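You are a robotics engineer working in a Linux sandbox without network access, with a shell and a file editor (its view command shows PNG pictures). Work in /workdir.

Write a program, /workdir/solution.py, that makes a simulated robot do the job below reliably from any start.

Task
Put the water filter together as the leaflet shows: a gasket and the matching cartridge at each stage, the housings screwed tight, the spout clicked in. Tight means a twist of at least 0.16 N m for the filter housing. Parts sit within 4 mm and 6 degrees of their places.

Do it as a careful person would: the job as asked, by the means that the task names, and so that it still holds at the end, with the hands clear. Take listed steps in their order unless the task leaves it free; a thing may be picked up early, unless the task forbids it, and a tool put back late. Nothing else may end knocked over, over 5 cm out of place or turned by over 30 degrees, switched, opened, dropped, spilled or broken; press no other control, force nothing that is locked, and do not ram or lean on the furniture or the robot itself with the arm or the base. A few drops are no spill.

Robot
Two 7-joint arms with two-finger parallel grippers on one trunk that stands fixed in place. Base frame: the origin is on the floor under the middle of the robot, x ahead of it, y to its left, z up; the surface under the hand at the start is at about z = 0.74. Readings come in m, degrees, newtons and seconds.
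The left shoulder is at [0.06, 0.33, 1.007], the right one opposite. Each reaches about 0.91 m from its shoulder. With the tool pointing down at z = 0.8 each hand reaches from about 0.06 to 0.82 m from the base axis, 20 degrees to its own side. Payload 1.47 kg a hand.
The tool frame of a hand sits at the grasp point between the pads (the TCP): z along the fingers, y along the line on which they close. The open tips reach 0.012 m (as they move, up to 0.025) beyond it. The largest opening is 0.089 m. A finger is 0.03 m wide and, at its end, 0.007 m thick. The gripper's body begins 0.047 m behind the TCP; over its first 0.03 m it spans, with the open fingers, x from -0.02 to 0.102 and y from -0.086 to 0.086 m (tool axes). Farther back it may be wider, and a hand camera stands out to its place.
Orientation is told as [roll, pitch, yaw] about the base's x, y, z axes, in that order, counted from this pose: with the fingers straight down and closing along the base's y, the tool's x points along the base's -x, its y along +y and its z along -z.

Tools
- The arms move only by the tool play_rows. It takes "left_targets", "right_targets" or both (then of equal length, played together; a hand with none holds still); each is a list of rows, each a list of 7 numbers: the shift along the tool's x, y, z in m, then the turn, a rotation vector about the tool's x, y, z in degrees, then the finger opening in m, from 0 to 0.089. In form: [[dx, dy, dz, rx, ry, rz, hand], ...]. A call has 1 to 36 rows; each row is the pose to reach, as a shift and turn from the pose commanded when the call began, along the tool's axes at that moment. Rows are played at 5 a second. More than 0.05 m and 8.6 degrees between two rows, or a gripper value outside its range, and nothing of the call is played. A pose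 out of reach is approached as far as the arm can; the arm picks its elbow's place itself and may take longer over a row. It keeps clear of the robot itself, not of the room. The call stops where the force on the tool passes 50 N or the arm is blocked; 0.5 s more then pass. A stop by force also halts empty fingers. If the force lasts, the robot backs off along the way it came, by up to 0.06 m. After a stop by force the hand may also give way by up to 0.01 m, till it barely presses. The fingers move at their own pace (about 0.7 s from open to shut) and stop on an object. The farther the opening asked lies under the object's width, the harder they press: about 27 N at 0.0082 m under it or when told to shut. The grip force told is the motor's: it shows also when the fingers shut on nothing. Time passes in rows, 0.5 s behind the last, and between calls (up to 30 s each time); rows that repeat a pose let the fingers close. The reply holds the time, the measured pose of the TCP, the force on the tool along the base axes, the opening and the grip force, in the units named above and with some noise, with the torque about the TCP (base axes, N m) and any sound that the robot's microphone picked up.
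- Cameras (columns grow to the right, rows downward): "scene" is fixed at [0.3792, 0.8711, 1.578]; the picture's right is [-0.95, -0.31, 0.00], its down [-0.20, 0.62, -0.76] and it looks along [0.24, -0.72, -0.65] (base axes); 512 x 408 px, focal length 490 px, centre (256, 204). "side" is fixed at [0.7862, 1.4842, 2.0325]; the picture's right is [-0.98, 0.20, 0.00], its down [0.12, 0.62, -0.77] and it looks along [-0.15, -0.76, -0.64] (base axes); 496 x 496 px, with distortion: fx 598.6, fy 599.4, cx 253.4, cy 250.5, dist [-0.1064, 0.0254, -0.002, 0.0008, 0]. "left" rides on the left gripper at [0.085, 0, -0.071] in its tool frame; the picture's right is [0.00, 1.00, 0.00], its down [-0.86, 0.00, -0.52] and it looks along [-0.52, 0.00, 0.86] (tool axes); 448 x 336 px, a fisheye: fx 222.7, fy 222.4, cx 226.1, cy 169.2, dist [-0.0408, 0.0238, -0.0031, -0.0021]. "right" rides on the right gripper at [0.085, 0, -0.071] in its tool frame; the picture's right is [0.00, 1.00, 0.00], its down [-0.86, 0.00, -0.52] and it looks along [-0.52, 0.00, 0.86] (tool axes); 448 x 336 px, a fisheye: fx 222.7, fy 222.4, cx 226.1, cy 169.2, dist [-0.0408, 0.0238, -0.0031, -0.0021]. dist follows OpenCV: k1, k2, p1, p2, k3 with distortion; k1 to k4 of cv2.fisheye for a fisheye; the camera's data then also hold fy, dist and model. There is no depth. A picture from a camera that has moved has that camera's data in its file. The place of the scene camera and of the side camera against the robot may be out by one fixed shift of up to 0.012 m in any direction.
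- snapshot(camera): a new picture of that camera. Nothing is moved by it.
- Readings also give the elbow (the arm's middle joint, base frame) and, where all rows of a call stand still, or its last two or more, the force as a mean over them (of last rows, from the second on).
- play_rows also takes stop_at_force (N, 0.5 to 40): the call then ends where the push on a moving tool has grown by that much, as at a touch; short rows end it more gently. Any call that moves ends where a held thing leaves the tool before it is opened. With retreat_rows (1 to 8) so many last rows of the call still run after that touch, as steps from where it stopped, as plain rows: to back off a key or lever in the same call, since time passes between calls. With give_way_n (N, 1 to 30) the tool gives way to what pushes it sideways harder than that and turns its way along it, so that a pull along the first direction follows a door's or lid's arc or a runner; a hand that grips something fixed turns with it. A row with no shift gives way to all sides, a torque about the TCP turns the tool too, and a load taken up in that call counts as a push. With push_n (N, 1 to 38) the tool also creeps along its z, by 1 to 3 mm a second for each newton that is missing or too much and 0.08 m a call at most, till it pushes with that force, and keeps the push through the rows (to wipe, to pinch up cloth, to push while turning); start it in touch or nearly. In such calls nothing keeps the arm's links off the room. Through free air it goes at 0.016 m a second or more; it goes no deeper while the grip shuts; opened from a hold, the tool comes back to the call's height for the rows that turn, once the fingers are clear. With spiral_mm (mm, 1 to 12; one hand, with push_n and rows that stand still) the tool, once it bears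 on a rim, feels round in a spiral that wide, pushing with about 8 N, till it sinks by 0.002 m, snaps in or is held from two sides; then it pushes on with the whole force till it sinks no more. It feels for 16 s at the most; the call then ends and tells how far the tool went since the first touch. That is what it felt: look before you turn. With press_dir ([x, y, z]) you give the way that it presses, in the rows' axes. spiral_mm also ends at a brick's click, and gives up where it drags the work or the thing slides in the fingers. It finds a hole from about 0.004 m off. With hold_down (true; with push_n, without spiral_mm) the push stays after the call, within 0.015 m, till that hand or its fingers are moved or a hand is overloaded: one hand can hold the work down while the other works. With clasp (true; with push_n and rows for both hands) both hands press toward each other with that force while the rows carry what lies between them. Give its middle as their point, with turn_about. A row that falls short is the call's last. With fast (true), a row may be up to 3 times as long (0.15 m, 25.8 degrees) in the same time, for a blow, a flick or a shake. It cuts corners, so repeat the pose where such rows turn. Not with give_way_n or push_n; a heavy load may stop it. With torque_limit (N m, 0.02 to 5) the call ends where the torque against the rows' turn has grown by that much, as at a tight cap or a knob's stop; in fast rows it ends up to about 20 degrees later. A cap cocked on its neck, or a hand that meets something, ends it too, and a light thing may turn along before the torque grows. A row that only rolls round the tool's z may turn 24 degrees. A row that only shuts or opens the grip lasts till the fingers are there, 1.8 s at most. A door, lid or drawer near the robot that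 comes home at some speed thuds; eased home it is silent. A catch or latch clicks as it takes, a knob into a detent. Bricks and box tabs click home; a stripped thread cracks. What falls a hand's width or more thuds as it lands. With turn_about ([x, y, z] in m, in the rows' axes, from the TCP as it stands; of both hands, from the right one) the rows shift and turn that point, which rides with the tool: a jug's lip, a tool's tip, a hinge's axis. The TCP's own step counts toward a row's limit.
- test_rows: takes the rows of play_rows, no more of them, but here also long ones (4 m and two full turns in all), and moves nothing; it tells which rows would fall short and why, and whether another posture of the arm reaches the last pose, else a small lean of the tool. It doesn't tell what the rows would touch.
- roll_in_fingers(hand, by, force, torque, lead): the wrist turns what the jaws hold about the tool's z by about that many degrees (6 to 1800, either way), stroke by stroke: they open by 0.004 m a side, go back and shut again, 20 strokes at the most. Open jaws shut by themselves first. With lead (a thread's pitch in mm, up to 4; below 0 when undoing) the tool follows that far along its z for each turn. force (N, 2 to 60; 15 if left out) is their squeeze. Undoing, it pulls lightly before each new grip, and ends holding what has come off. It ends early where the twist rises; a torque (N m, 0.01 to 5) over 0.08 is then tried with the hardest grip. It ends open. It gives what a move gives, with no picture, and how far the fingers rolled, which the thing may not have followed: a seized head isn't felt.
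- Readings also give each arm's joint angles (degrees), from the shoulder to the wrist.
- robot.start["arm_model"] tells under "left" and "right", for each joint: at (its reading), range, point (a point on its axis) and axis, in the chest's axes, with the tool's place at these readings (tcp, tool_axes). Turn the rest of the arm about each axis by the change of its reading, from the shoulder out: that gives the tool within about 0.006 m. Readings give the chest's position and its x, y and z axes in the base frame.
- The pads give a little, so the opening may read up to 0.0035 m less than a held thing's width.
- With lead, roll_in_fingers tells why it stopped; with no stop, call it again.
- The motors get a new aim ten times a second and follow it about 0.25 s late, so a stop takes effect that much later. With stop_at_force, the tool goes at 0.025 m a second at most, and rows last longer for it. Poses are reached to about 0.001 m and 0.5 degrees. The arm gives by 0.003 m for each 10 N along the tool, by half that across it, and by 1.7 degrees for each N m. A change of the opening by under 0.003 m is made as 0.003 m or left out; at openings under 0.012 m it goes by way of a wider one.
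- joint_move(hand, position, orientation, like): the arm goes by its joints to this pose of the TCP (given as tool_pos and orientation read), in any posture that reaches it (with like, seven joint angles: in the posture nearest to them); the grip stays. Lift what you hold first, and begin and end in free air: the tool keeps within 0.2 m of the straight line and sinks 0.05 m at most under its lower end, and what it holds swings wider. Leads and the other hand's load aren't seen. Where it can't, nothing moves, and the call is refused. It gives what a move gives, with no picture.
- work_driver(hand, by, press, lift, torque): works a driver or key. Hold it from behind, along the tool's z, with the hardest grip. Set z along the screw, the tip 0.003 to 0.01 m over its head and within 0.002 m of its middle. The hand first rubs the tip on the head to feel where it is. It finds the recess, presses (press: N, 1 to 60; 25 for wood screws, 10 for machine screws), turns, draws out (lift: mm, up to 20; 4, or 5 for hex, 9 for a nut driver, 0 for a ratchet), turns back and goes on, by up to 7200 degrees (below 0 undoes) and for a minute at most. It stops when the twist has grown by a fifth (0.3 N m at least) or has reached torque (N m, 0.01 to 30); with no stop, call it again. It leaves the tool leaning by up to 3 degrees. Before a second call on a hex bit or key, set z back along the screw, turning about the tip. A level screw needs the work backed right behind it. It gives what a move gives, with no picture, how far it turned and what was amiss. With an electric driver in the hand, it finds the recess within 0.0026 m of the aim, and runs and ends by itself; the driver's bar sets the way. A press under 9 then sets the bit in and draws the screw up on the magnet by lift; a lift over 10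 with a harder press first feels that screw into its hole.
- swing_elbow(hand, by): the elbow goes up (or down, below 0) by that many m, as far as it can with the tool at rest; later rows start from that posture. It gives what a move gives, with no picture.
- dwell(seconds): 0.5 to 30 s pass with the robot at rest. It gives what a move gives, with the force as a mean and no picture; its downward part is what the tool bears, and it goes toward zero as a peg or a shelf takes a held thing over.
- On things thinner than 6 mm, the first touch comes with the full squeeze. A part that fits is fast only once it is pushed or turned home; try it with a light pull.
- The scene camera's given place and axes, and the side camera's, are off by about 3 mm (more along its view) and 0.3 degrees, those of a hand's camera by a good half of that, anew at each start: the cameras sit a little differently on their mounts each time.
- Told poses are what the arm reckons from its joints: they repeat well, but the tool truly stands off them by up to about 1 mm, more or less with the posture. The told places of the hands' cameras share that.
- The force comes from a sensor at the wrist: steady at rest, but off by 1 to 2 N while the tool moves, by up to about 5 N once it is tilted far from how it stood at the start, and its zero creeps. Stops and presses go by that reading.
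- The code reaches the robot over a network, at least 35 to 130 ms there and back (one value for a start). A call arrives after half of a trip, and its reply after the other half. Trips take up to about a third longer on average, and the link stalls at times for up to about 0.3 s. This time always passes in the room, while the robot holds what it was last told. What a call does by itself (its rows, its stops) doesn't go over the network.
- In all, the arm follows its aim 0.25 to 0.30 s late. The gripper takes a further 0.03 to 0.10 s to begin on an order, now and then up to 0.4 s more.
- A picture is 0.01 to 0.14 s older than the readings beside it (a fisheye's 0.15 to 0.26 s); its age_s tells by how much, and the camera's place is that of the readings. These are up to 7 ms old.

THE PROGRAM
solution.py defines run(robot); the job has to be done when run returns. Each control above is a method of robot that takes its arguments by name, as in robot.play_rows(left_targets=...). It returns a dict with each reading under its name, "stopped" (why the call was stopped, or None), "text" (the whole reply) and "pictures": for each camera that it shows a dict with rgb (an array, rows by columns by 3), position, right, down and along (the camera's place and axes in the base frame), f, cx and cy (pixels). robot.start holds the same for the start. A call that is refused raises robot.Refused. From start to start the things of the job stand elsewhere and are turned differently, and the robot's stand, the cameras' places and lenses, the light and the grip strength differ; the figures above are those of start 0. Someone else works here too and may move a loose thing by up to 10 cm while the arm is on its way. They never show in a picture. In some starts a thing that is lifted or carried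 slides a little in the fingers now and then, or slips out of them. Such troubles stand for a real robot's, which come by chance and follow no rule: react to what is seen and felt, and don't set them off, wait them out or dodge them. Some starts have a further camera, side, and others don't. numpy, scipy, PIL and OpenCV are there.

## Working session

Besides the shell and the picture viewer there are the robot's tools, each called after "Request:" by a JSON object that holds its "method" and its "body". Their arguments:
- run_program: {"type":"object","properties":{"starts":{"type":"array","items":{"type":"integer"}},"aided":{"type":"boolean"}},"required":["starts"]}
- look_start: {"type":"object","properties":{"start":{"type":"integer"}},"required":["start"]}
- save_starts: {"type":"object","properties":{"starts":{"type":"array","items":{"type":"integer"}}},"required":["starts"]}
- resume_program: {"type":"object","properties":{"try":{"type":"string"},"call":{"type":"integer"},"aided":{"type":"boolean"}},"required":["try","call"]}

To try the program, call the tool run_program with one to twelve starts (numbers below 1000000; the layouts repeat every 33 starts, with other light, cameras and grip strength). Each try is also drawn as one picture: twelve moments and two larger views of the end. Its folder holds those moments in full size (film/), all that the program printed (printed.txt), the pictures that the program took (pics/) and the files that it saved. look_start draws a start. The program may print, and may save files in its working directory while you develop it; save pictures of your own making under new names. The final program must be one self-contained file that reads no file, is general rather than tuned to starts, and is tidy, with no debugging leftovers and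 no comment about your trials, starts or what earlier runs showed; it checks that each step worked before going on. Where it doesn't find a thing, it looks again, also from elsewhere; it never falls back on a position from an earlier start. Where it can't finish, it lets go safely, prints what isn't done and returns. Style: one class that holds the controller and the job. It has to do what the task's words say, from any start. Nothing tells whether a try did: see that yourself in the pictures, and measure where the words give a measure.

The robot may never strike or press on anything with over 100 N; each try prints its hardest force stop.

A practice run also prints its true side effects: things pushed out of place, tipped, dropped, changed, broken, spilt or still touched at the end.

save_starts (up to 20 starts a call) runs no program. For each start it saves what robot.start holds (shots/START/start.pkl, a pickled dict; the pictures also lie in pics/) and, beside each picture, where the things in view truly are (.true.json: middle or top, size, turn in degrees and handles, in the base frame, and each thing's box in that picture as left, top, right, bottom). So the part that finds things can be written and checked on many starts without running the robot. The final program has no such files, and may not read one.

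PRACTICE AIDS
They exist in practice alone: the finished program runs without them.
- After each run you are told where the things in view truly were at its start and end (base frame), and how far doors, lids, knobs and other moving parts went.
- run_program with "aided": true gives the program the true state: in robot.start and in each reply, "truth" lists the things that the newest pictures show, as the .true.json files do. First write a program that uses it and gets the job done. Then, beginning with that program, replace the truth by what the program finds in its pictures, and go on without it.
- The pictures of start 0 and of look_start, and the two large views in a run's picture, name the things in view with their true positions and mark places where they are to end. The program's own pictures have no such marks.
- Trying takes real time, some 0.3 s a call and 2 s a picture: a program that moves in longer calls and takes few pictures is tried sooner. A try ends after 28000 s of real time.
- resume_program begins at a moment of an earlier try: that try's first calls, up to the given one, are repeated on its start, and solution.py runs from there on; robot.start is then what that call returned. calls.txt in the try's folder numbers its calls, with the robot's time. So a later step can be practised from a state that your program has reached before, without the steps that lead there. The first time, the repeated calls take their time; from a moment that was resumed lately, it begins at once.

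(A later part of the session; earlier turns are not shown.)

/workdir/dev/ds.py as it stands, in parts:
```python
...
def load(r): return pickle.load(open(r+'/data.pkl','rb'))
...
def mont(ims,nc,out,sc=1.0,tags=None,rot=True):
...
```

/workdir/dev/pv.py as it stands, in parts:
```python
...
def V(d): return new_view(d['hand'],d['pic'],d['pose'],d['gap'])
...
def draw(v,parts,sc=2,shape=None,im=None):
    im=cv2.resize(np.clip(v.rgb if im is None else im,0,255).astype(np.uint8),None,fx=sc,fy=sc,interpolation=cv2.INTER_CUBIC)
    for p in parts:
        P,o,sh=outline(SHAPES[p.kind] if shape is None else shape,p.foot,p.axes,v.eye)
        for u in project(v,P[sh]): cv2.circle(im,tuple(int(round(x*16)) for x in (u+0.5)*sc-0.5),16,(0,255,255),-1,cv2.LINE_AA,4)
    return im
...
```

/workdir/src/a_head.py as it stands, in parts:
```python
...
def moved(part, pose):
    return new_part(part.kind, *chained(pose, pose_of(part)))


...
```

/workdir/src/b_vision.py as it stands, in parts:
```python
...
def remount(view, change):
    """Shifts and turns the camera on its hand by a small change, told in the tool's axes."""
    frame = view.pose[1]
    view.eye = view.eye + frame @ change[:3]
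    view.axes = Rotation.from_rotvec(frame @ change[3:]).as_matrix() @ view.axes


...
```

Request:
{"method": "run_program", "body": {"starts": [0,17,2,30], "aided": true}}

```text
start 0: the program ran to its end; ended at 496 s after 424 calls; force stops 0; side effects: purifier seal0 is still touched; picture: runs/022_start0/film.png
truly, at the start (base frame, m): rubber gasket middle [0.667, 0.41, 0.755], turned -85.0 degrees; sediment cartridge middle [0.775, 0.302, 0.791], turned 160.0 degrees; rubber gasket middle [0.675, 0.322, 0.755], turned -85.0 degrees; carbon cartridge middle [0.767, 0.243, 0.791], turned -85.0 degrees; rubber gasket middle [0.684, 0.235, 0.755], turned -85.0 degrees; mineral cartridge middle [0.756, 0.437, 0.791], turned -18.0 degrees; filter housing middle [0.745, -0.277, 0.804], turned -84.0 degrees; filter housing middle [0.754, -0.364, 0.804], turned -84.0 degrees; filter housing middle [0.689, -0.474, 0.804], turned -34.0 degrees; gooseneck spout middle [0.64, -0.332, 0.837], turned -84.0 degrees; filter base middle [0.645, -0.012, 0.772], turned -90.0 degrees; parts tray middle [0.724, -0.367, 0.759], turned -84.0 degrees
truly, at the end (base frame, m): rubber gasket middle [0.379, 0.48, 1.02], turned 61.0 degrees; sediment cartridge middle [0.775, 0.302, 0.791], turned 160.0 degrees; rubber gasket middle [0.645, 0.017, 0.775], turned -90.0 degrees; carbon cartridge middle [0.767, 0.243, 0.791], turned -85.0 degrees; rubber gasket middle [0.644, -0.07, 0.775], turned -105.0 degrees; mineral cartridge middle [0.756, 0.438, 0.791], turned -18.0 degrees; filter housing middle [0.745, -0.277, 0.804], turned -84.0 degrees; filter housing middle [0.754, -0.364, 0.804], turned -84.0 degrees; filter housing middle [0.689, -0.474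, 0.804], turned -34.0 degrees; gooseneck spout middle [0.64, -0.332, 0.837], turned -84.0 degrees; parts tray middle [0.724, -0.367, 0.759], turned -84.0 degrees; filter base middle [0.645, -0.012, 0.772], turned -90.0 degrees
Trying again: the gasket slipped out of the fingers.
Trying again: no gasket is to be found.
Trying again: no gasket is to be found.
Trying again: no gasket is to be found.
Trying again: no gasket is to be found.
FAILED

start 17: the program ran to its end; ended at 469 s after 386 calls; force stops 0; side effects: none; picture: runs/022_start17/film.png
truly, at the start (base frame, m): rubber gasket middle [0.663, 0.304, 0.755], turned -90.0 degrees; sediment cartridge middle [0.728, 0.213, 0.791], turned 10.0 degrees; rubber gasket middle [0.663, 0.216, 0.755], turned -90.0 degrees; carbon cartridge middle [0.747, 0.128, 0.791], turned -90.0 degrees; rubber gasket middle [0.663, 0.128, 0.755], turned -90.0 degrees; mineral cartridge middle [0.732, 0.274, 0.791], turned -4.0 degrees; filter housing middle [0.756, -0.365, 0.804], turned -95.0 degrees; filter housing middle [0.749, -0.453, 0.804], turned -95.0 degrees; filter housing middle [0.741, -0.541, 0.804], turned -95.0 degrees; gooseneck spout middle [0.643, -0.4, 0.837], turned -95.0 degrees; parts tray middle [0.705, 0.216, 0.746], turned -90.0 degrees; filter base middle [0.645, -0.112, 0.772], turned -90.0 degrees
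truly, at the end (base frame, m): rubber gasket middle [0.646, -0.081, 0.79], turned -16.0 degrees; sediment cartridge middle [0.728, 0.213, 0.791], turned 10.0 degrees; rubber gasket middle [0.648, -0.076, 0.784], turned -102.0 degrees; carbon cartridge middle [0.747, 0.128, 0.791], turned -90.0 degrees; rubber gasket middle [0.644, -0.17, 0.775], turned -119.0 degrees; mineral cartridge middle [0.732, 0.274, 0.791], turned -4.0 degrees; filter housing middle [0.756, -0.365, 0.804], turned -95.0 degrees; filter housing middle [0.749, -0.453, 0.804], turned -95.0 degrees; filter housing middle [0.741, -0.541, 0.804], turned -95.0 degrees; gooseneck spout middle [0.643, -0.4, 0.837], turned -95.0 degrees; parts tray middle [0.719, -0.45, 0.759], turned -95.0 degrees; filter base middle [0.645, -0.112, 0.772], turned -90.0 degrees
Trying again: the gasket is not on its stage.
Trying again: the gasket is not on its stage.
Trying again: no gasket is to be found.
Trying again: no gasket is to be found.
Trying again: no gasket is to be found.
FAILED

start 2: the program ran to its end; ended at 924 s after 1259 calls; force stops 0; side effects: none; picture: runs/022_start2/film.png
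truly, at the start (base frame, m): rubber gasket middle [0.664, 0.493, 0.755], turned -90.0 degrees; sediment cartridge middle [0.73, 0.384, 0.791], turned 170.0 degrees; rubber gasket middle [0.665, 0.405, 0.755], turned -90.0 degrees; carbon cartridge middle [0.756, 0.309, 0.791], turned 96.0 degrees; rubber gasket middle [0.665, 0.317, 0.755], turned -90.0 degrees; mineral cartridge middle [0.748, 0.493, 0.791], turned -90.0 degrees; filter housing middle [0.735, -0.14, 0.804], turned -100.0 degrees; filter housing middle [0.758, -0.235, 0.773], turned -96.0 degrees; filter housing middle [0.74, -0.331, 0.804], turned -86.0 degrees; gooseneck spout middle [0.621, -0.206, 0.837], turned -86.0 degrees; parts tray middle [0.707, 0.405, 0.746], turned -90.0 degrees; filter base middle [0.645, 0.088, 0.772], turned -90.0 degrees
truly, at the end (base frame, m): rubber gasket middle [0.648, 0.205, 0.775], turned -137.0 degrees; sediment cartridge middle [0.648, 0.206, 0.835], turned 152.0 degrees; rubber gasket middle [0.645, 0.118, 0.775], turned -92.0 degrees; carbon cartridge middle [0.646, 0.117, 0.835], turned 78.0 degrees; rubber gasket middle [0.643, 0.029, 0.775], turned -91.0 degrees; mineral cartridge middle [0.642, 0.03, 0.835], turned -144.0 degrees; filter housing middle [0.648, 0.205, 0.838], turned -40.0 degrees; filter housing middle [0.642, 0.03, 0.838], turned -144.0 degrees; filter housing middle [0.645, 0.118, 0.838], turned -55.0 degrees; gooseneck spout middle [0.621, -0.206, 0.837], turned -86.0 degrees; parts tray middle [0.704, -0.245, 0.759], turned -86.0 degrees; filter base middle [0.644, 0.088, 0.772], turned -92.0 degrees; parts tray middle [0.707, 0.406, 0.746], turned -90.0 degrees
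Trying again: the housing is not where it was.
Trying again: there is no way to take the spout.
Trying again: there is no way to take the spout.
Trying again: there is no way to take the spout.
Trying again: there is no way to take the spout.
Trying again: there is no way to take the spout.
FAILED

start 30: the program ran to its end; ended at 1016 s after 551 calls; force stops 0; side effects: purifier spout is still touched; picture: runs/022_start30/film.png
truly, at the start (base frame, m): rubber gasket middle [0.667, 0.439, 0.755], turned -92.0 degrees; sediment cartridge middle [0.749, 0.349, 0.791], turned -92.0 degrees; rubber gasket middle [0.665, 0.351, 0.755], turned -92.0 degrees; carbon cartridge middle [0.746, 0.261, 0.791], turned -92.0 degrees; rubber gasket middle [0.662, 0.263, 0.755], turned -92.0 degrees; mineral cartridge middle [0.772, 0.457, 0.791], turned 129.0 degrees; filter housing middle [0.717, -0.29, 0.773], turned -60.0 degrees; filter housing middle [0.744, -0.378, 0.804], turned -80.0 degrees; filter housing middle [0.712, -0.47, 0.773], turned -13.0 degrees; gooseneck spout middle [0.628, -0.354, 0.837], turned -80.0 degrees; filter base middle [0.645, -0.012, 0.772], turned -90.0 degrees; parts tray middle [0.707, 0.35, 0.746], turned -92.0 degrees
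truly, at the end (base frame, m): rubber gasket middle [0.649, 0.106, 0.775], turned -137.0 degrees; sediment cartridge middle [0.649, 0.106, 0.835], turned -121.0 degrees; rubber gasket middle [0.646, 0.018, 0.775], turned -92.0 degrees; carbon cartridge middle [0.647, 0.019, 0.835], turned -122.0 degrees; rubber gasket middle [0.643, -0.07, 0.775], turned -107.0 degrees; mineral cartridge middle [0.644, -0.069, 0.835], turned 75.0 degrees; filter housing middle [0.649, 0.106, 0.838], turned -168.0 degrees; filter housing middle [0.643, -0.069, 0.838], turned -39.0 degrees; filter housing middle [0.646, 0.019, 0.838], turned -130.0 degrees; gooseneck spout middle [0.609, -0.147, 0.895], turned -92.0 degrees; filter base middle [0.645, -0.011, 0.772], turned -92.0 degrees; parts tray middle [0.714, -0.383, 0.759], turned -80.0 degrees; leaflet middle [0.96, -0.053, 0.873], turned -86.0 degrees
truly, parts that move: tall freezer door turns from 0 (shut) to 112 (open) degrees: 0 at the start, 0 to 0 on the way, 0 at the end
Trying again: the housing is not where it was.
Trying again: the spout doesn't go into its socket.
Trying again: the spout doesn't go into its socket.
Trying again: the spout doesn't go into its socket.
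Trying again: the spout doesn't go into its socket.
Trying again: the spout doesn't go into its socket.
FAILED
```

```bash
cd /workdir; cut -c1-170 runs/022_start30/log.txt
```

```text
0/0 survey() cpu 0
     v0 base OK 1 ev 0.98 0.98 0.98 [645.9 -10.8 740.0] err [0.9 1.2 0.0] tilt 0.0/0 yaw 0.1/0.0
     v5 base OK 6 ev 0.98 1.00 0.99 [644.6 -12.4 740.0] err [-0.4 -0.4 0.0] tilt 0.0/0 yaw 0.0/0.0
   23/17 scan (-0.35,) {}
     v9 base OK 1 ev 0.98 0.98 0.96 [646.8 -12.6 740.0] err [1.8 -0.6 0.0] tilt 0.0/0 yaw 0.4/0.0
     v14 base OK 6 ev 0.98 1.00 0.97 [644.5 -13.2 740.0] err [-0.5 -1.2 0.0] tilt 0.0/0 yaw -0.1/0.0
   56/43 scan (0.35,) {}
     v17 tray OK 3 ev 0.99 0.84 0.78 [706.3 348.6 740.0] err [-0.7 -1.4 0.0] tilt 0.0/0 yaw -1.8/-2.0
     v17 tray OK 3 ev 0.99 0.67 0.57 [714.8 -382.9 740.0] err [7.8 -732.9 0.0] tilt 0.0/0 yaw 10.1/-2.0
     v17 housing OK 3 ev 0.99 0.69 0.62 [716.5 -289.6 771.6] err [-0.5 0.4 -1.4] tilt 91.2/90
     v17 housing OK 3 ev 0.99 0.67 0.53 [743.8 -377.7 804.5] err [-0.2 0.3 0.5] tilt 0.0/0
     v17 housing OK 3 ev 0.99 0.66 0.54 [712.2 -469.7 772.7] err [0.2 0.3 -0.3] tilt 91.1/90
     v17 housing OK 3 ev 0.99 0.73 0.55 [709.8 -469.2 773.1] err [-2.2 0.8 0.1] tilt 89.4/90
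     v17 gasket OK 3 ev 0.99 0.80 0.99 [664.4 350.1 755.0] err [-0.6 -0.9 -0.0] tilt 0.0/0
     v17 gasket OK 3 ev 0.99 0.77 0.99 [667.0 437.5 755.0] err [0.0 -1.5 -0.0] tilt 0.0/0
     v17 gasket OK 3 ev 0.99 0.82 1.00 [661.7 262.7 755.0] err [-0.3 -0.3 -0.0] tilt 0.0/0
     v17 sediment OK 3 ev 0.98 0.92 0.86 [748.3 347.3 791.5] err [-0.7 -1.7 0.5] tilt 0.0/0
     v17 carbon OK 3 ev 0.98 0.94 0.66 [745.2 259.8 791.5] err [-0.8 -1.2 0.5] tilt 0.0/0
     v17 mineral OK 3 ev 0.98 0.94 0.88 [771.7 455.5 791.5] err [-0.3 -1.5 0.5] tilt 0.0/0
     v17 spout NO 3 ev 0.99 0.20 0.00 [653.3 394.6 836.5] err [-2.7 749.0 -1.4] tilt 1.7/2 yaw -0.8/10.0
     v17 spout OK 3 ev 0.99 0.58 0.36 [654.8 -348.2 836.5] err [-0.8 0.9 -1.2] tilt 1.4/2 yaw 10.0/10.0
71/55 fit_gasket(-0.058,) cpu 6
     v19 gasket OK 1 ev 0.99 0.84 0.99 [661.7 262.9 755.0] err [-0.3 -0.1 -0.0] tilt 0.0/0
     v20 gasket OK 1 ev 0.99 0.76 0.99 [661.2 263.2 755.0] err [-0.8 0.2 -0.0] tilt 0.0/0
   85/68 grip left gasket lean 8 twist 4 gap 0.0328 3.0 miss [0.1 0.9 0.8]
     v21 base OK 1 ev 0.76 0.83 0.61 [645.6 -13.2 740.0] err [0.6 -1.2 0.0] tilt 0.0/0 yaw -0.1/0.0
   95/75 lower to [794.0] got [645.4 -71.4 793.9] F [-0.4, 0.1, 0.0] gap 0.0539 26.3 lean 8 twist 20
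     v22 gasket OK 1 ev 0.82 0.73 0.98 [646.8 -72.2 798.6] err [0.8 -0.2 -0.4] tilt 2.4/2
     in hand change [-1.8 -0.4 -2.1] [ 0.1 -2.4 -0. ]
   104/82 lower to [781.6] got [646.0 -70.7 781.3] F [-0.3, -0.3, 0.0] gap 0.0548 26.0 lean 5 twist 19
     v23 gasket OK 1 ev 0.60 0.96 0.90 [645.7 -71.3 774.0] err [0.7 -1.3 -1.0] tilt 1.4/0
107/85 fit_gasket(0.03,) cpu 6
     v24 gasket OK 1 ev 0.99 0.89 0.99 [664.3 350.7 755.0] err [-0.7 -0.3 -0.0] tilt 0.0/0
     v25 gasket OK 1 ev 0.99 0.86 0.99 [664.6 350.6 755.0] err [-0.4 -0.4 -0.0] tilt 0.0/0
   123/98 grip left gasket lean 0 twist 356 gap 0.0332 2.7 miss [1.3 0.0 1.0]
     v26 base OK 1 ev 0.83 0.95 0.87 [645.4 -12.5 740.0] err [0.4 -0.5 0.0] tilt 0.0/0 yaw 0.0/0.0
   136/107 lower to [794.0] got [645.0 17.4 794.2] F [0.0, -0.3, 0.2] gap 0.0537 25.9 lean 0 twist 27
     v27 gasket OK 1 ev 0.79 0.90 0.98 [644.6 16.8 797.6] err [0.6 -0.2 -0.4] tilt 0.7/0
     in hand change [0.3 -0.6 -1.6] [ 0.  -0.6  0. ]
   145/114 lower to [780.5] got [645.6 17.1 780.9] F [0.0, -0.3, 0.3] gap 0.0548 26.1 lean 0 twist 27
     v28 gasket OK 1 ev 0.68 0.90 0.79 [645.5 17.3 774.5] err [0.5 -0.7 -0.5] tilt 1.4/0
149/117 fit_gasket(0.118,) cpu 7
     v29 gasket OK 1 ev 0.99 0.87 0.99 [666.7 438.4 755.0] err [-0.3 -0.6 -0.0] tilt 0.0/0
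     v30 gasket OK 1 ev 0.99 0.82 0.99 [666.3 438.4 755.0] err [-0.7 -0.6 -0.0] tilt 0.0/0
   169/130 grip left gasket lean 0 twist 348 gap 0.0332 2.3 miss [0.3 -0.2 1.3]
     v31 base OK 1 ev 0.31 0.85 0.76 [644.4 -12.8 740.0] err [-0.6 -0.8 0.0] tilt 0.0/0 yaw -0.1/0.0
   182/140 lower to [794.0] got [644.5 104.6 794.2] F [-0.2, -0.5, 0.0] gap 0.0539 26.3 lean 0 twist 336
     v32 gasket OK 1 ev 0.78 0.68 0.98 [644.7 103.4 797.7] err [-0.3 -0.6 -0.3] tilt 0.9/0
     in hand change [-0.8 -0.8 -1.1] [ 0.  -0.8  0. ]
   191/147 lower to [780.0] got [644.3 104.9 779.6] F [-0.3, -0.4, 0.3] gap 0.0548 26.0 lean 0 twist 336
     v33 gasket OK 1 ev 0.68 0.87 0.76 [644.8 104.7 773.8] err [-0.2 -1.3 -1.2] tilt 1.9/0
195/150 fit_cartridge('mineral', -0.058) cpu 8
     v34 mineral OK 1 ev 0.98 0.89 0.98 [772.8 456.8 791.5] err [0.8 -0.2 0.5] tilt 0.0/0
     v35 mineral OK 1 ev 0.98 0.91 0.98 [770.2 456.8 791.5] err [-1.8 -0.2 0.5] tilt 0.0/0
   205/160 grip left mineral lean 10 twist 331 gap 0.0372 25.8 miss [0.5 0.2 -0.1]
     v36 mineral OK 1 ev 0.59 0.86 0.96 [526.1 -81.2 813.7] err [0.1 -0.2 0.7] tilt 0.3/1
     in hand change [-0.7 -0.4 -0.6] [ 0.2  0.1 -0. ]
     v37 base OK 1 ev 0.54 0.88 0.76 [644.9 -13.0 740.0] err [-0.1 -1.0 0.0] tilt 0.0/0 yaw -0.2/0.0
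   227/174 lower to [779.0] got [644.5 -71.3 802.3] F [-0.1, -0.2, -1.0] gap 0.0372 25.7 lean 10 twist 333
   246/175 FEEL [646.4 -71.0 786.0]
     v38 mineral OK 1 ev 0.98 0.96 0.98 [644.8 -70.1 834.7] err [-1.2 -0.1 -0.3] tilt 0.8/0
250/178 fit_cartridge('carbon', 0.03) cpu 9
     v39 carbon OK 1 ev 0.98 0.92 0.71 [745.5 260.1 791.5] err [-0.5 -0.9 0.5] tilt 0.0/0
     v40 carbon OK 1 ev 0.98 0.95 0.79 [745.0 260.3 791.5] err [-1.0 -0.7 0.5] tilt 0.0/0
   264/191 grip left carbon lean 0 twist 333 gap 0.0376 25.8 miss [0.4 0.5 0.3]
     v41 carbon OK 1 ev 0.59 0.76 0.91 [524.2 0.5 812.1] err [-0.8 0.5 1.1] tilt 0.4/0
     in hand change [-0.4 -0.8 -0.2] [ 0.5 -0.1  0. ]
     v42 base OK 1 ev 0.57 0.85 0.77 [644.5 -12.6 740.0] err [-0.5 -0.6 0.0] tilt 0.0/0 yaw -0.1/0.0
   286/205 lower to [779.0] got [645.4 18.4 787.8] F [-0.2, -0.6, 0.1] gap 0.0376 26.1 lean 0 twist 327
     v43 carbon OK 1 ev 0.98 0.86 0.97 [645.1 17.4 834.6] err [-0.9 -0.6 -0.4] tilt 0.5/0
290/208 fit_cartridge('sediment', 0.118) cpu 10
     v44 sediment OK 1 ev 0.98 0.84 0.69 [747.7 348.6 791.5] err [-1.3 -0.4 0.5] tilt 0.0/0
     v45 sediment OK 1 ev 0.98 0.84 0.68 [748.8 347.8 791.5] err [-0.2 -1.2 0.5] tilt 0.0/0
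   305/221 grip left sediment lean 0 twist 326 gap 0.0376 26.3 miss [-0.2 -0.1 0.8]
     v46 sediment NO 1 ev 0.61 0.35 0.14 [523.7 81.0 811.5] err [-0.3 -0.0 0.5] tilt 0.6/0
     in hand change [0.0 0.0 0.0] [0. 0. 0.]
     v47 base OK 1 ev 0.23 0.60 0.48 [644.3 -12.6 740.0] err [-0.7 -0.6 0.0] tilt 0.0/0 yaw -0.1/0.0
   327/235 lower to [779.0] got [645.8 105.5 787.7] F [0.0, -0.7, 0.0] gap 0.0376 25.8 lean 0 twist 321
     v48 sediment OK 1 ev 0.98 0.64 0.47 [642.9 107.0 833.8] err [-2.1 1.0 -1.2] tilt 6.2/0
331/238 fit_housing(0.118,) cpu 12
     v49 housing OK 1 ev 0.98 0.43 0.58 [744.4 -377.7 804.5] err [0.4 0.3 0.5] tilt 0.0/0
     v50 housing NO 1 ev 0.98 0.32 0.39 [745.0 -378.2 804.5] err [1.0 -0.2 0.5] tilt 0.0/0
!! Trying again: the housing is not where it was.
     v51 housing OK 1 ev 0.99 0.50 0.53 [717.1 -290.7 771.7] err [0.1 -0.7 -1.3] tilt 91.2/90
     v52 housing OK 1 ev 0.99 0.38 0.51 [717.4 -290.3 771.7] err [0.4 -0.3 -1.3] tilt 91.2/90
   354/260 grip right housing lean 22 twist 208 gap 0.0572 25.8 miss [0.8 0.2 -0.3]
   355/261 SET DOWN
     v53 housing OK 1 ev 0.69 0.44 0.13 [524.5 0.4 824.5] err [1.5 0.4 -1.5] tilt 0.3/1
     in hand change [0.6 0.0 0.6] [-0.  0.  0.]
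   368/267 lower to [725.0] got [524.9 -0.3 739.0] F [0.6, 0.1, -0.5] gap 0.0572 26.0 lean 75 twist 350
     v54 housing OK 1 ev 0.99 0.51 0.57 [523.4 -0.9 800.5] err [-0.6 -0.9 0.5] tilt 0.0/0
     v55 housing OK 1 ev 0.99 0.48 0.31 [524.4 -0.6 800.5] err [0.4 -0.6 0.5] tilt 0.0/0
   391/284 grip left housing lean 0 twist 320 gap 0.0576 26.2 miss [0.1 -0.2 -0.8]
     v56 housing OK 1 ev 0.59 0.53 0.47 [526.0 79.7 826.0] err [1.0 -1.3 -1.0] tilt 0.3/0
     in hand change [-0.8 -0.7 -0.3] [ 0.5 -0.2 -0. ]
     v57 base OK 1 ev 0.38 0.50 0.55 [644.2 -12.6 740.0] err [-0.8 -0.6 0.0] tilt 0.0/0 yaw 0.0/0.0
   409/298 lower to [799.0] got [645.1 104.9 798.8] F [-0.2, -1.0, -0.9] gap 0.0576 25.9 lean 0 twist 321
   412/299 lower to [771.0] got [645.1 104.7 782.7] F [1.5, -1.1, 0.2] gap 0.0576 25.7 lean 0 twist 320
     v58 housing OK 1 ev 0.87 0.58 0.45 [644.9 103.7 842.5] err [-0.1 -2.3 -1.5] tilt 1.4/0
415/302 screw_housing(0.118,) cpu 14
     v59 base OK 1 ev 0.54 0.74 0.55 [644.3 -12.7 740.0] err [-0.7 -0.7 0.0] tilt 0.0/0 yaw -0.1/0.0
   428/311 grip left housing lean 0 twist 269 gap 0.0572 25.9 miss [-0.1 -0.5 0.8]
   500/312 roll_in_fingers STOP the twist at the wrist rose to the torque asked for
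   500/312 rolled 1057.0 8 [645.0 107.3 891.2]
     v60 housing OK 1 ev 0.87 0.58 0.47 [645.2 107.8 838.1] err [-0.8 1.8 0.1] tilt 1.9/0
502/314 fit_housing(0.03,) cpu 14
     v61 housing OK 1 ev 0.99 0.76 0.68 [710.7 -470.5 773.2] err [-1.3 -0.5 0.2] tilt 89.4/90
   TRAVEL FAILED right [635.3 -452.6 816.4] [ 0.7 -0.2 -0.7] lag 1.3
     v62 housing OK 1 ev 0.99 0.84 0.65 [710.8 -471.1 773.2] err [-1.2 -1.1 0.2] tilt 89.4/90
     v63 housing OK 1 ev 0.99 0.62 0.31 [711.1 -470.9 773.2] err [-0.9 -0.9 0.2] tilt 89.4/90
   525/332 grip right housing lean 29 twist 178 gap 0.0561 25.7 miss [0.2 -0.8 0.5]
   526/333 SET DOWN
   arm cannot right [525.0 0.0 856.0] [ 0.6  0.6 -0.5] twist 7
   arm cannot right [525.0 0.0 856.0] [ 0.6  0.6 -0.5] twist 7
   arm cannot right [525.0 0.0 856.0] [ 0.6  0.6 -0.5] twist 7
     v64 housing OK 1 ev 0.61 0.61 0.13 [525.1 -0.3 824.9] err [-1.9 -2.3 -1.1] tilt 1.3/0
     in hand change [0.4 0.3 0.9] [-0.1 -1.   0.1]
   542/343 lower to [725.0] got [525.7 0.4 739.2] F [1.0, 0.3, -0.3] gap 0.0561 26.3 lean 59 twist 367
     v65 housing OK 1 ev 0.99 0.67 0.71 [526.6 1.1 800.5] err [-0.4 -0.9 0.5] tilt 0.0/0
     v66 housing OK 1 ev 0.99 0.64 0.64 [526.8 1.5 800.5] err [-0.2 -0.5 0.5] tilt 0.0/0
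   566/360 grip left housing lean 0 twist 155 gap 0.0581 25.8 miss [0.3 -0.3 -0.4]
     v67 housing OK 1 ev 0.59 0.81 0.59 [524.8 0.6 827.3] err [-0.2 0.6 1.3] tilt 0.5/0
     in hand change [0.3 0.5 -1.5] [-0.2  0.6  0. ]
     v68 base OK 1 ev 0.48 0.87 0.72 [645.0 -12.8 740.0] err [0.0 -0.8 0.0] tilt 0.0/0 yaw -0.4/0.0
   584/374 lower to [799.0] got [646.2 17.3 799.1] F [-0.7, -1.1, -0.8] gap 0.0581 25.7 lean 0 twist 148
   586/375 lower to [771.0] got [645.7 18.1 784.7] F [-0.9, -0.9, 0.2] gap 0.0581 25.5 lean 0 twist 148
     v69 housing OK 1 ev 0.88 0.61 0.47 [645.2 18.7 842.9] err [-0.8 0.7 -1.1] tilt 0.3/0
590/378 screw_housing(0.03,) cpu 18
     v70 base OK 1 ev 0.48 0.89 0.62 [644.8 -13.3 740.0] err [-1.2 -1.3 0.0] tilt 0.0/0 yaw -0.6/0.0
   602/385 grip left housing lean 0 twist 270 gap 0.0581 26.2 miss [0.2 0.3 -0.4]
   673/386 roll_in_fingers STOP the twist at the wrist rose to the torque asked for
   673/386 rolled 1063.0 8 [646.3 19.3 887.3]
     v71 housing OK 1 ev 0.87 0.59 0.44 [645.8 19.8 837.0] err [-0.2 0.8 -1.0] tilt 1.4/0
674/388 fit_housing(-0.058,) cpu 18
   674/388 scan (0,) {}
     v74 housing NO 3 ev 0.99 0.21 0.19 [829.8 -208.8 771.4] err [84.8 169.2 -32.6] tilt 89.7/0
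     v74 housing NO 3 ev 0.99 0.19 0.21 [830.3 -201.1 771.4] err [85.3 176.9 -32.6] tilt 90.7/0
     v74 housing NO 3 ev 0.95 0.21 0.15 [849.8 28.2 771.2] err [203.8 9.2 -66.8] tilt 91.5/0
     v74 housing NO 3 ev 0.99 0.11 0.15 [854.2 -172.4 770.9] err [109.2 205.6 -33.1] tilt 88.3/0
     v74 housing NO 3 ev 0.99 0.30 0.24 [860.0 90.3 772.9] err [212.0 -15.7 -65.1] tilt 91.2/0
     v74 housing NO 3 ev 0.99 0.18 0.23 [857.8 -61.7 773.1] err [211.8 -80.7 -64.9] tilt 92.5/0
   686/399 scan (0.35,) {}
     v77 tray OK 3 ev 0.99 0.90 0.94 [706.4 348.2 740.0] err [-0.6 -1.8 0.0] tilt 0.0/0 yaw -1.7/-2.0
     v77 housing NO 3 ev 0.99 0.24 0.24 [859.1 191.5 773.1] err [211.1 85.5 -64.9] tilt 88.2/0
     v77 housing NO 3 ev 0.99 0.19 0.23 [804.0 135.1 772.3] err [156.0 29.1 -65.7] tilt 87.7/0
     v77 housing NO 3 ev 0.99 0.15 0.21 [809.6 145.4 772.8] err [161.6 39.4 -65.2] tilt 87.7/0
     v77 housing NO 3 ev 0.99 0.17 0.21 [848.6 184.9 773.3] err [200.6 78.9 -64.7] tilt 88.4/0
     v77 housing NO 3 ev 0.99 0.16 0.16 [821.0 154.1 772.1] err [173.0 48.1 -65.9] tilt 89.5/0
     v77 housing NO 3 ev 0.97 0.12 0.16 [821.5 161.0 772.7] err [173.5 55.0 -65.3] tilt 88.6/0
     v77 housing NO 3 ev 0.99 0.14 0.14 [810.5 159.9 771.6] err [162.5 53.9 -66.4] tilt 92.1/0
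     v77 housing NO 3 ev 0.99 0.09 0.12 [480.1 532.0 771.5] err [-167.9 426.0 -66.5] tilt 91.2/0
     v77 housing NO 3 ev 0.99 0.10 0.09 [854.0 200.6 771.5] err [206.0 94.6 -66.5] tilt 88.9/0
     v77 housing NO 3 ev 0.99 0.12 0.18 [840.7 177.5 772.3] err [192.7 71.5 -65.7] tilt 88.9/0
     v77 housing NO 3 ev 0.99 0.14 0.16 [830.0 165.8 772.6] err [182.0 59.8 -65.4] tilt 89.9/0
     v77 housing NO 3 ev 0.99 0.09 0.09 [473.3 534.8 771.7] err [-174.7 428.8 -66.3] tilt 91.5/0
   700/410 scan (-0.35,) {}
     v80 tray OK 3 ev 0.99 0.87 0.79 [714.1 -383.4 740.0] err [-0.9 -0.4 0.0] tilt 0.0/0 yaw 9.9/10.0
     v80 spout OK 3 ev 0.99 0.68 0.27 [655.6 -348.4 836.4] err [0.1 0.5 -1.4] tilt 1.7/2 yaw 10.5/10.0
     v80 housing OK 3 ev 0.99 0.70 0.56 [743.4 -378.0 804.5] err [-1.6 0.0 0.5] tilt 0.0/0
     v81 housing OK 1 ev 0.99 0.55 0.57 [744.0 -377.2 804.5] err [-1.0 0.8 0.5] tilt 0.0/0
     v82 housing OK 1 ev 0.99 0.39 0.46 [744.1 -377.2 804.4] err [-0.9 0.8 0.4] tilt 0.0/0
   728/434 grip right housing lean 0 twist 268 gap 0.0581 25.7 miss [0.3 -0.1 0.9]
     v83 housing OK 1 ev 0.61 0.73 0.41 [524.8 -80.5 825.3] err [-0.2 0.5 0.3] tilt 0.0/0
     in hand change [-0.5 -0.2 -0.5] [ 0.1  0.  -0. ]
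     v84 base OK 1 ev 0.30 0.93 0.69 [644.7 -11.8 740.0] err [-1.3 -0.8 0.0] tilt 0.0/0 yaw -1.4/-1.0
   750/448 lower to [799.0] got [642.9 -69.6 798.4] F [0.6, 0.3, -1.1] gap 0.0581 26.2 lean 0 twist 275
   753/449 lower to [771.0] got [643.5 -69.4 784.6] F [0.9, 0.3, 0.4] gap 0.0581 26.2 lean 0 twist 274
     v85 housing OK 1 ev 0.87 0.60 0.44 [644.4 -71.3 841.5] err [0.4 -1.3 -2.5] tilt 1.7/0
757/452 screw_housing(-0.058,) cpu 24
     v86 base OK 1 ev 0.42 0.97 0.83 [644.7 -11.6 740.0] err [-0.3 0.4 0.0] tilt 0.0/0 yaw -1.4/-1.0
   767/461 grip right housing lean 0 twist 269 gap 0.0576 26.0 miss [0.4 0.4 0.5]
   839/462 roll_in_fingers STOP the twist at the wrist rose to the torque asked for
   839/462 rolled 1072.0 8 [643.6 -69.7 886.6]
     v87 housing OK 1 ev 0.87 0.51 0.40 [641.8 -69.8 837.6] err [-1.2 -0.8 -0.4] tilt 2.4/0
841/464 fit_spout() cpu 24
     v88 spout OK 1 ev 0.99 0.73 0.54 [655.6 -348.6 836.4] err [0.0 0.8 -1.4] tilt 1.7/2 yaw 9.5/10.0
     v89 spout OK 1 ev 0.99 0.66 0.49 [655.8 -349.4 836.4] err [0.3 -0.5 -1.4] tilt 1.7/2 yaw 10.5/10.0
   854/477 grip right spout lean 1 twist 192 gap 0.0088 25.7 miss [-0.0 -0.7 -0.1]
     v90 spout OK 1 ev 0.40 0.93 0.17 [524.9 -150.3 858.2] err [-1.1 -0.7 3.3] tilt 0.3/1 yaw -1.1/-1.0
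     in hand change [-0.2 -0.3 -0.0] [ 0.2 -0.1  0. ]
     v91 base OK 1 ev 0.37 0.94 0.91 [644.8 -12.1 740.0] err [-0.2 -1.1 0.0] tilt 0.0/0 yaw -1.8/-2.0
   868/489 lower to [768.5] got [641.3 -144.9 792.7] F [0.5, 0.0, 0.4] gap 0.0088 26.1 lean 0 twist 160
   885/490 FEEL [640.3 -140.1 791.5]
!! Trying again: the spout doesn't go into its socket.
     v92 spout NO 1 ev 0.47 0.33 0.26 [526.7 -150.3 858.4] err [-0.3 1.6 2.4] tilt 0.3/2 yaw -1.8/0.0
     in hand change [0.0 0.0 0.0] [0. 0. 0.]
     v93 base OK 1 ev 0.35 0.94 0.92 [645.3 -11.9 740.0] err [0.3 -0.9 0.0] tilt 0.0/0 yaw -1.8/-2.0
   900/504 lower to [768.5] got [640.9 -145.0 791.7] F [0.5, 0.0, 0.4] gap 0.0092 25.7 lean 0 twist 159
   917/505 FEEL [642.7 -140.1 790.8]
!! Trying again: the spout doesn't go into its socket.
     v94 spout OK 1 ev 0.43 0.45 0.21 [526.5 -150.2 859.0] err [-0.5 1.7 1.9] tilt 0.2/2 yaw -1.8/0.0
     in hand change [0.5 0.3 0.0] [ 0.2 -0.1 -0. ]
     v95 base OK 1 ev 0.37 0.94 0.92 [644.9 -11.8 740.0] err [-0.1 -0.8 0.0] tilt 0.0/0 yaw -1.9/-2.0
   933/519 lower to [768.5] got [641.7 -144.9 790.7] F [0.6, 0.1, 0.3] gap 0.0092 26.2 lean 0 twist 159
   950/520 FEEL [639.5 -142.7 789.4]
!! Trying again: the spout doesn't go into its socket.
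     v96 spout OK 1 ev 0.49 0.59 0.22 [526.9 -150.8 859.0] err [-0.1 1.1 1.1] tilt 0.2/2 yaw -2.0/0.0
     in hand change [1.5 0.5 0.2] [-0.   0.1 -0. ]
     v97 base OK 1 ev 0.37 0.94 0.92 [645.8 -11.7 740.0] err [0.8 -0.7 0.0] tilt 0.0/0 yaw -1.9/-2.0
   965/534 lower to [768.5] got [641.1 -144.4 789.4] F [0.6, 0.3, 0.8] gap 0.0088 25.5 lean 0 twist 159
   982/535 FEEL [640.9 -147.2 788.5]
!! Trying again: the spout doesn't go into its socket.
     v98 spout NO 1 ev 0.63 0.32 0.36 [523.2 -150.3 858.5] err [-2.8 -1.4 1.6] tilt 2.5/2 yaw -1.8/-2.0
     in hand change [0.0 0.0 0.0] [0. 0. 0.]
     v99 base OK 1 ev 0.37 0.94 0.91 [645.2 -11.8 740.0] err [0.2 -0.8 0.0] tilt 0.0/0 yaw -1.9/-2.0
   997/549 lower to [768.5] got [640.4 -144.8 788.7] F [0.1, -0.1, 0.5] gap 0.0088 25.7 lean 0 twist 159
   1014/550 FEEL [641.9 -147.0 787.7]
!! Trying again: the spout doesn't go into its socket.
Traceback (most recent call last):
  File "solution.py", line 1296, in run
    try: s.assemble(); log('DONE')
         ~~~~~~~~~~^^
  File "solution.py", line 1232, in assemble
    self.attempt(self.fit_spout)
    ~~~~~~~~~~~~^^^^^^^^^^^^^^^^
  File "solution.py", line 1279, in attempt
    s.tag=step.__name__+str(a); log(s.t(),s.tag,'cpu %d'%time.process_time()); return super().attempt(step,*a)
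                                                                                      ~~~~~~~~~~~~~~~^^^^^^^^^
  File "solution.py", line 1220, in attempt
    raise trouble
  File "solution.py", line 1215, in attempt
    return step(*arguments)
  File "solution.py", line 1197, in fit_spout
    raise RuntimeError("the spout doesn't go into its socket")
RuntimeError: the spout doesn't go into its socket

1016/551 real 2250
```

```bash
cd /workdir && grep -n -A14 "fit_gasket(0.118" runs/022_start0/log.txt | head -24 | cut -c1-200; echo; sed -n '/fit_gasket(-0.058/,/scan/p' runs/022_start17/log.txt | cut -c1-170; echo; sed -n '/fit_spout/,$p' runs/022_start2/log.txt | cut -c1-150 | uniq -c | head -16; grep -h "NO 1\|FEEL\|TRAVEL\|rolled\|cannot" runs/022_start2/log.txt | cut -c1-150| uniq -c | head -20
```

```text
41:165/123 fit_gasket(0.118,) cpu 8
42-     v29 gasket OK 1 ev 0.99 0.82 0.99 [666.8 410.1 755.0] err [-0.2 0.1 -0.0] tilt 0.0/0
43-     v30 gasket OK 1 ev 0.99 0.85 0.99 [666.3 410.5 755.0] err [-0.7 0.5 -0.0] tilt 0.0/0
44-   180/136 grip left gasket lean 0 twist 357 gap 0.0332 3.3 miss [0.0 0.2 0.8]
45-   182/137 play_rows STOP stopped in row 3 (left hand): the held thing left the tool; the commanded pose is now the measured one
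46-!! Trying again: the gasket slipped out of the fingers.
47-   184/138 scan (0.35,) {}
48-     v33 tray OK 3 ev 0.90 0.90 0.85 [717.0 327.3 740.0] err [-0.0 0.3 0.0] tilt 0.0/0 yaw 5.3/5.0
49-     v33 sediment OK 3 ev 0.98 0.95 0.71 [774.2 302.2 791.5] err [-0.8 0.2 0.5] tilt 0.0/0
50-     v33 carbon OK 3 ev 0.98 0.93 0.75 [766.3 243.7 791.5] err [-0.7 0.7 0.5] tilt 0.0/0
51-     v33 mineral OK 3 ev 0.98 0.89 0.87 [755.4 437.6 791.5] err [-0.6 -0.4 0.5] tilt 0.0/0
52-     v33 gasket NO 3 ev 0.99 0.07 0.01 [755.1 525.3 742.0] err [50.1 250.3 -250.0] tilt 0.0/8
53-     v33 gasket NO 3 ev 0.99 0.08 0.01 [828.7 479.8 742.0] err [123.7 204.8 -250.0] tilt 0.0/8
54-     v33 gasket NO 3 ev 0.96 0.05 0.06 [820.3 471.8 742.0] err [115.3 196.8 -250.0] tilt 0.0/8
55-     v33 gasket NO 3 ev 0.99 0.06 0.03 [700.5 516.7 742.0] err [-4.5 241.7 -250.0] tilt 0.0/8

81/58 fit_gasket(-0.058,) cpu 6
     v19 gasket OK 1 ev 0.99 0.85 0.99 [661.7 129.8 755.0] err [-1.3 1.8 -0.0] tilt 0.0/0
     v20 gasket OK 1 ev 0.99 0.76 0.99 [662.5 128.7 755.0] err [-0.5 0.7 -0.0] tilt 0.0/0
   94/71 grip left gasket lean 15 twist 19 gap 0.0333 2.3 miss [0.2 0.3 0.2]
     v21 base OK 1 ev 0.63 0.87 0.32 [643.8 -111.2 740.0] err [-1.2 0.8 0.0] tilt 0.0/0 yaw 0.0/0.0
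   108/81 lower to [794.0] got [643.5 -169.2 793.8] F [-0.3, -0.3, 0.0] gap 0.0541 23.8 lean 15 twist 11
     v22 gasket OK 1 ev 0.77 0.57 0.98 [644.0 -169.1 796.2] err [0.0 -0.1 -0.8] tilt 7.1/9
     in hand change [-0.2 0.3 -0.0] [ 0.1  7.  -0. ]
   114/86 lower to [781.1] got [644.7 -168.8 781.5] F [2.4, -1.0, 0.3] gap 0.055 23.0 lean 21 twist 11
     v23 gasket OK 1 ev 0.58 0.89 0.95 [643.9 -168.7 774.6] err [-0.1 1.3 -0.4] tilt 0.4/0
117/89 fit_gasket(0.03,) cpu 7
     v24 gasket OK 1 ev 0.99 0.89 0.99 [661.2 216.9 755.0] err [-1.8 0.9 -0.0] tilt 0.0/0
     v25 gasket OK 1 ev 0.99 0.80 0.99 [661.3 217.6 755.0] err [-1.7 1.6 -0.0] tilt 0.0/0
   131/102 grip left gasket lean 8 twist 11 gap 0.0333 2.6 miss [0.6 0.2 0.9]
     v26 base OK 1 ev 0.87 0.90 0.64 [644.0 -110.8 740.0] err [-1.0 1.2 0.0] tilt 0.0/0 yaw 0.2/0.0
   145/112 lower to [794.0] got [644.3 -81.5 796.6] F [-0.5, 0.1, 1.2] gap 0.0323 0.0 lean 8 twist 20
     v27 gasket NO 1 ev 0.37 0.19 0.67 [641.0 -80.7 795.8] err [-8.0 -4.7 6.8] tilt 1.8/1
     in hand change [0.0 0.0 0.0] [0. 0. 0.]
   153/119 lower to [783.1] got [643.7 -83.5 795.7] F [-1.5, 0.8, 2.4] gap 0.0323 0.1 lean 8 twist 20
     v28 gasket NO 1 ev 0.53 0.42 0.50 [647.4 -81.0 779.5] err [-1.6 -5.0 -4.5] tilt 2.0/19
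!! Trying again: the gasket is not on its stage.
     v29 gasket OK 1 ev 0.99 0.92 0.99 [662.7 304.7 755.0] err [-0.3 -0.3 -0.0] tilt 0.0/0
     v30 gasket OK 1 ev 0.99 0.86 0.99 [662.5 304.4 755.0] err [-0.5 -0.6 -0.0] tilt 0.0/0
   177/137 grip left gasket lean 8 twist 182 gap 0.0333 1.9 miss [-0.4 0.1 0.4]
     v31 base OK 1 ev 0.60 0.89 0.72 [644.6 -111.3 740.0] err [-0.4 0.7 0.0] tilt 0.0/0 yaw 0.0/0.0
   191/147 lower to [794.0] got [644.7 -81.2 793.8] F [0.2, -0.5, -0.2] gap 0.0538 23.6 lean 8 twist 287
     v32 gasket OK 1 ev 0.74 0.69 0.62 [644.9 -80.6 798.7] err [-0.1 -0.6 -0.3] tilt 3.7/2
     in hand change [0.1 0.0 -2.7] [ 0.1 -3.6 -0. ]
   199/154 lower to [781.9] got [645.0 -81.7 791.4] F [0.4, -0.4, 0.7] gap 0.0547 23.6 lean 4 twist 288
     v33 gasket NO 1 ev 0.66 0.23 0.62 [644.8 -83.2 778.0] err [-3.2 -7.2 -6.0] tilt 6.1/19
!! Trying again: the gasket is not on its stage.
   205/158 scan (0,) {}

      1 829/441 fit_spout() cpu 21
      6    arm cannot right [630.3 -205.5 1044.6] [ 0.  0. -1.] twist 171
      1    TRAVEL FAILED right [630.3 -205.5 1044.6] [ 0.  0. -1.] lag 1.4
      6    arm cannot right [607.9 -206.9 1041.9] [ 0.2  0.  -1. ] twist 170
      1    TRAVEL FAILED right [607.9 -206.9 1041.9] [ 0.2  0.  -1. ] lag 1.4
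     12    arm cannot right [630.3 -205.5 1044.6] [ 0.  0. -1.] twist 351
      1    TRAVEL FAILED right [630.3 -205.5 1044.6] [ 0.  0. -1.] lag 1.4
      2    arm cannot right [607.9 -206.9 1041.9] [ 0.2  0.  -1. ] twist 350
      1      v81 spout OK 1 ev 0.99 0.67 0.79 [648.8 -203.9 836.6] err [-0.1 -0.1 -1.3] tilt 1.8/2 yaw 4.5/4.0
     12    arm cannot right [622.1 -205.8 973.4] [ 0.2  0.  -1. ] twist 351
      1    TRAVEL FAILED right [622.1 -205.8 973.4] [ 0.2  0.  -1. ] lag 0.0
      6    arm cannot right [630.3 -205.1 1044.6] [ 0.  0. -1.] twist 171
      1    TRAVEL FAILED right [630.3 -205.1 1044.6] [ 0.  0. -1.] lag 0.0
     12    arm cannot right [630.3 -205.1 1044.6] [ 0.  0. -1.] twist 351
      1    TRAVEL FAILED right [630.3 -205.1 1044.6] [ 0.  0. -1.] lag 0.0
     12    arm cannot right [607.8 -206.8 1041.9] [ 0.2  0.  -1. ] twist 351
      1    249/178 FEEL [644.2 32.5 788.1]
      1      v46 sediment NO 1 ev 0.62 0.46 0.01 [525.0 220.8 813.3] err [-0.0 -0.2 0.3] tilt 0.5/0
      1    344/239 FEEL [644.9 206.4 786.9]
      1      v48 sediment NO 1 ev 0.98 0.53 0.38 [643.5 205.6 832.4] err [-1.5 -1.4 -2.6] tilt 6.5/0
      1    511/309 rolled 1068.0 8 [646.0 205.7 888.6]
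      1      v61 housing NO 1 ev 0.60 0.37 0.03 [525.2 150.4 825.4] err [-0.8 0.4 0.4] tilt 0.3/0
      1    647/356 rolled 1067.0 8 [644.9 117.2 888.0]
      1      v67 housing NO 1 ev 0.99 0.31 0.55 [757.6 -234.1 772.2] err [-0.4 0.9 -0.8] tilt 91.1/90
      1    827/439 rolled 1057.0 8 [642.0 28.6 888.7]
      6    arm cannot right [630.3 -205.5 1044.6] [ 0.  0. -1.] twist 171
      1    TRAVEL FAILED right [630.3 -205.5 1044.6] [ 0.  0. -1.] lag 1.4
      6    arm cannot right [607.9 -206.9 1041.9] [ 0.2  0.  -1. ] twist 170
      1    TRAVEL FAILED right [607.9 -206.9 1041.9] [ 0.2  0.  -1. ] lag 1.4
     12    arm cannot right [630.3 -205.5 1044.6] [ 0.  0. -1.] twist 351
      1    TRAVEL FAILED right [630.3 -205.5 1044.6] [ 0.  0. -1.] lag 1.4
      2    arm cannot right [607.9 -206.9 1041.9] [ 0.2  0.  -1. ] twist 350
     12    arm cannot right [622.1 -205.8 973.4] [ 0.2  0.  -1. ] twist 351
      1    TRAVEL FAILED right [622.1 -205.8 973.4] [ 0.2  0.  -1. ] lag 0.0
      6    arm cannot right [630.3 -205.1 1044.6] [ 0.  0. -1.] twist 171
      1    TRAVEL FAILED right [630.3 -205.1 1044.6] [ 0.  0. -1.] lag 0.0
```

```bash
cd /workdir && cat > dev/vw.py <<'E'
import sys,glob,pickle; sys.path.insert(0,'/workdir/dev')
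from pv import *
def LV(run):
    D=pickle.load(open(f'/workdir/runs/{run}/views.pkl','rb'))
    for d in D: d['pic']['rgb']=cv2.imdecode(d['pic']['rgb'],1)
    return D
def mk(d):
    v=V(d); remount(v,d['mount']); v.things=[SimpleNamespace(**t) for t in d['things']]; v.load=d['load'] and moved(SimpleNamespace(**d['load']),v.pose); v.truth=d['truth']; v.gap=d['gap']; v.tag=d['tag']; return v
if __name__=='__main__':
    ims=[];tags=[]
    for a in sys.argv[2:]:
        run,idx=a.split(':'); D=LV(run)
        for i in eval('['+idx+']'):
            v=mk(D[i]); ims.append(draw(v,[v.load] if v.load and 'd' in sys.argv[1] else [],2)); tags.append(f'{run[4:]} v{i} {D[i]["tag"][:14]}')
    n=int(sys.argv[1][0]); mont(ims,n,'/workdir/view/v1.png',min(1,1900/n/896),tags)
E
python3 dev/vw.py 3d 022_start17:21,22,26,27,28,33; tail -n +100 runs/022_start17/calls.txt | head -16 | cut -c1-200; grep -n "^43[89]\|^44[0-4]" runs/022_start2/calls.txt | cut -c1-300
```

```text
100 127.2 s play_rows
101 129.6 s play_rows
102 131.6 s play_rows
103 133.4 s play_rows
104 133.5 s test_rows
105 137.3 s play_rows
106 138.3 s play_rows
107 138.3 s snapshot
108 139.6 s play_rows
109 140.8 s play_rows
110 142.0 s play_rows
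111 143.2 s play_rows
112 145.9 s play_rows
113 147.1 s play_rows
114 147.2 s snapshot
115 148.5 s play_rows
438:438 754.4 s play_rows
439:439 827.2 s roll_in_fingers
440:440 829.2 s play_rows
441:441 829.3 s snapshot
442:442 829.5 s test_rows
443:443 832.7 s play_rows
444:444 832.8 s test_rows
```

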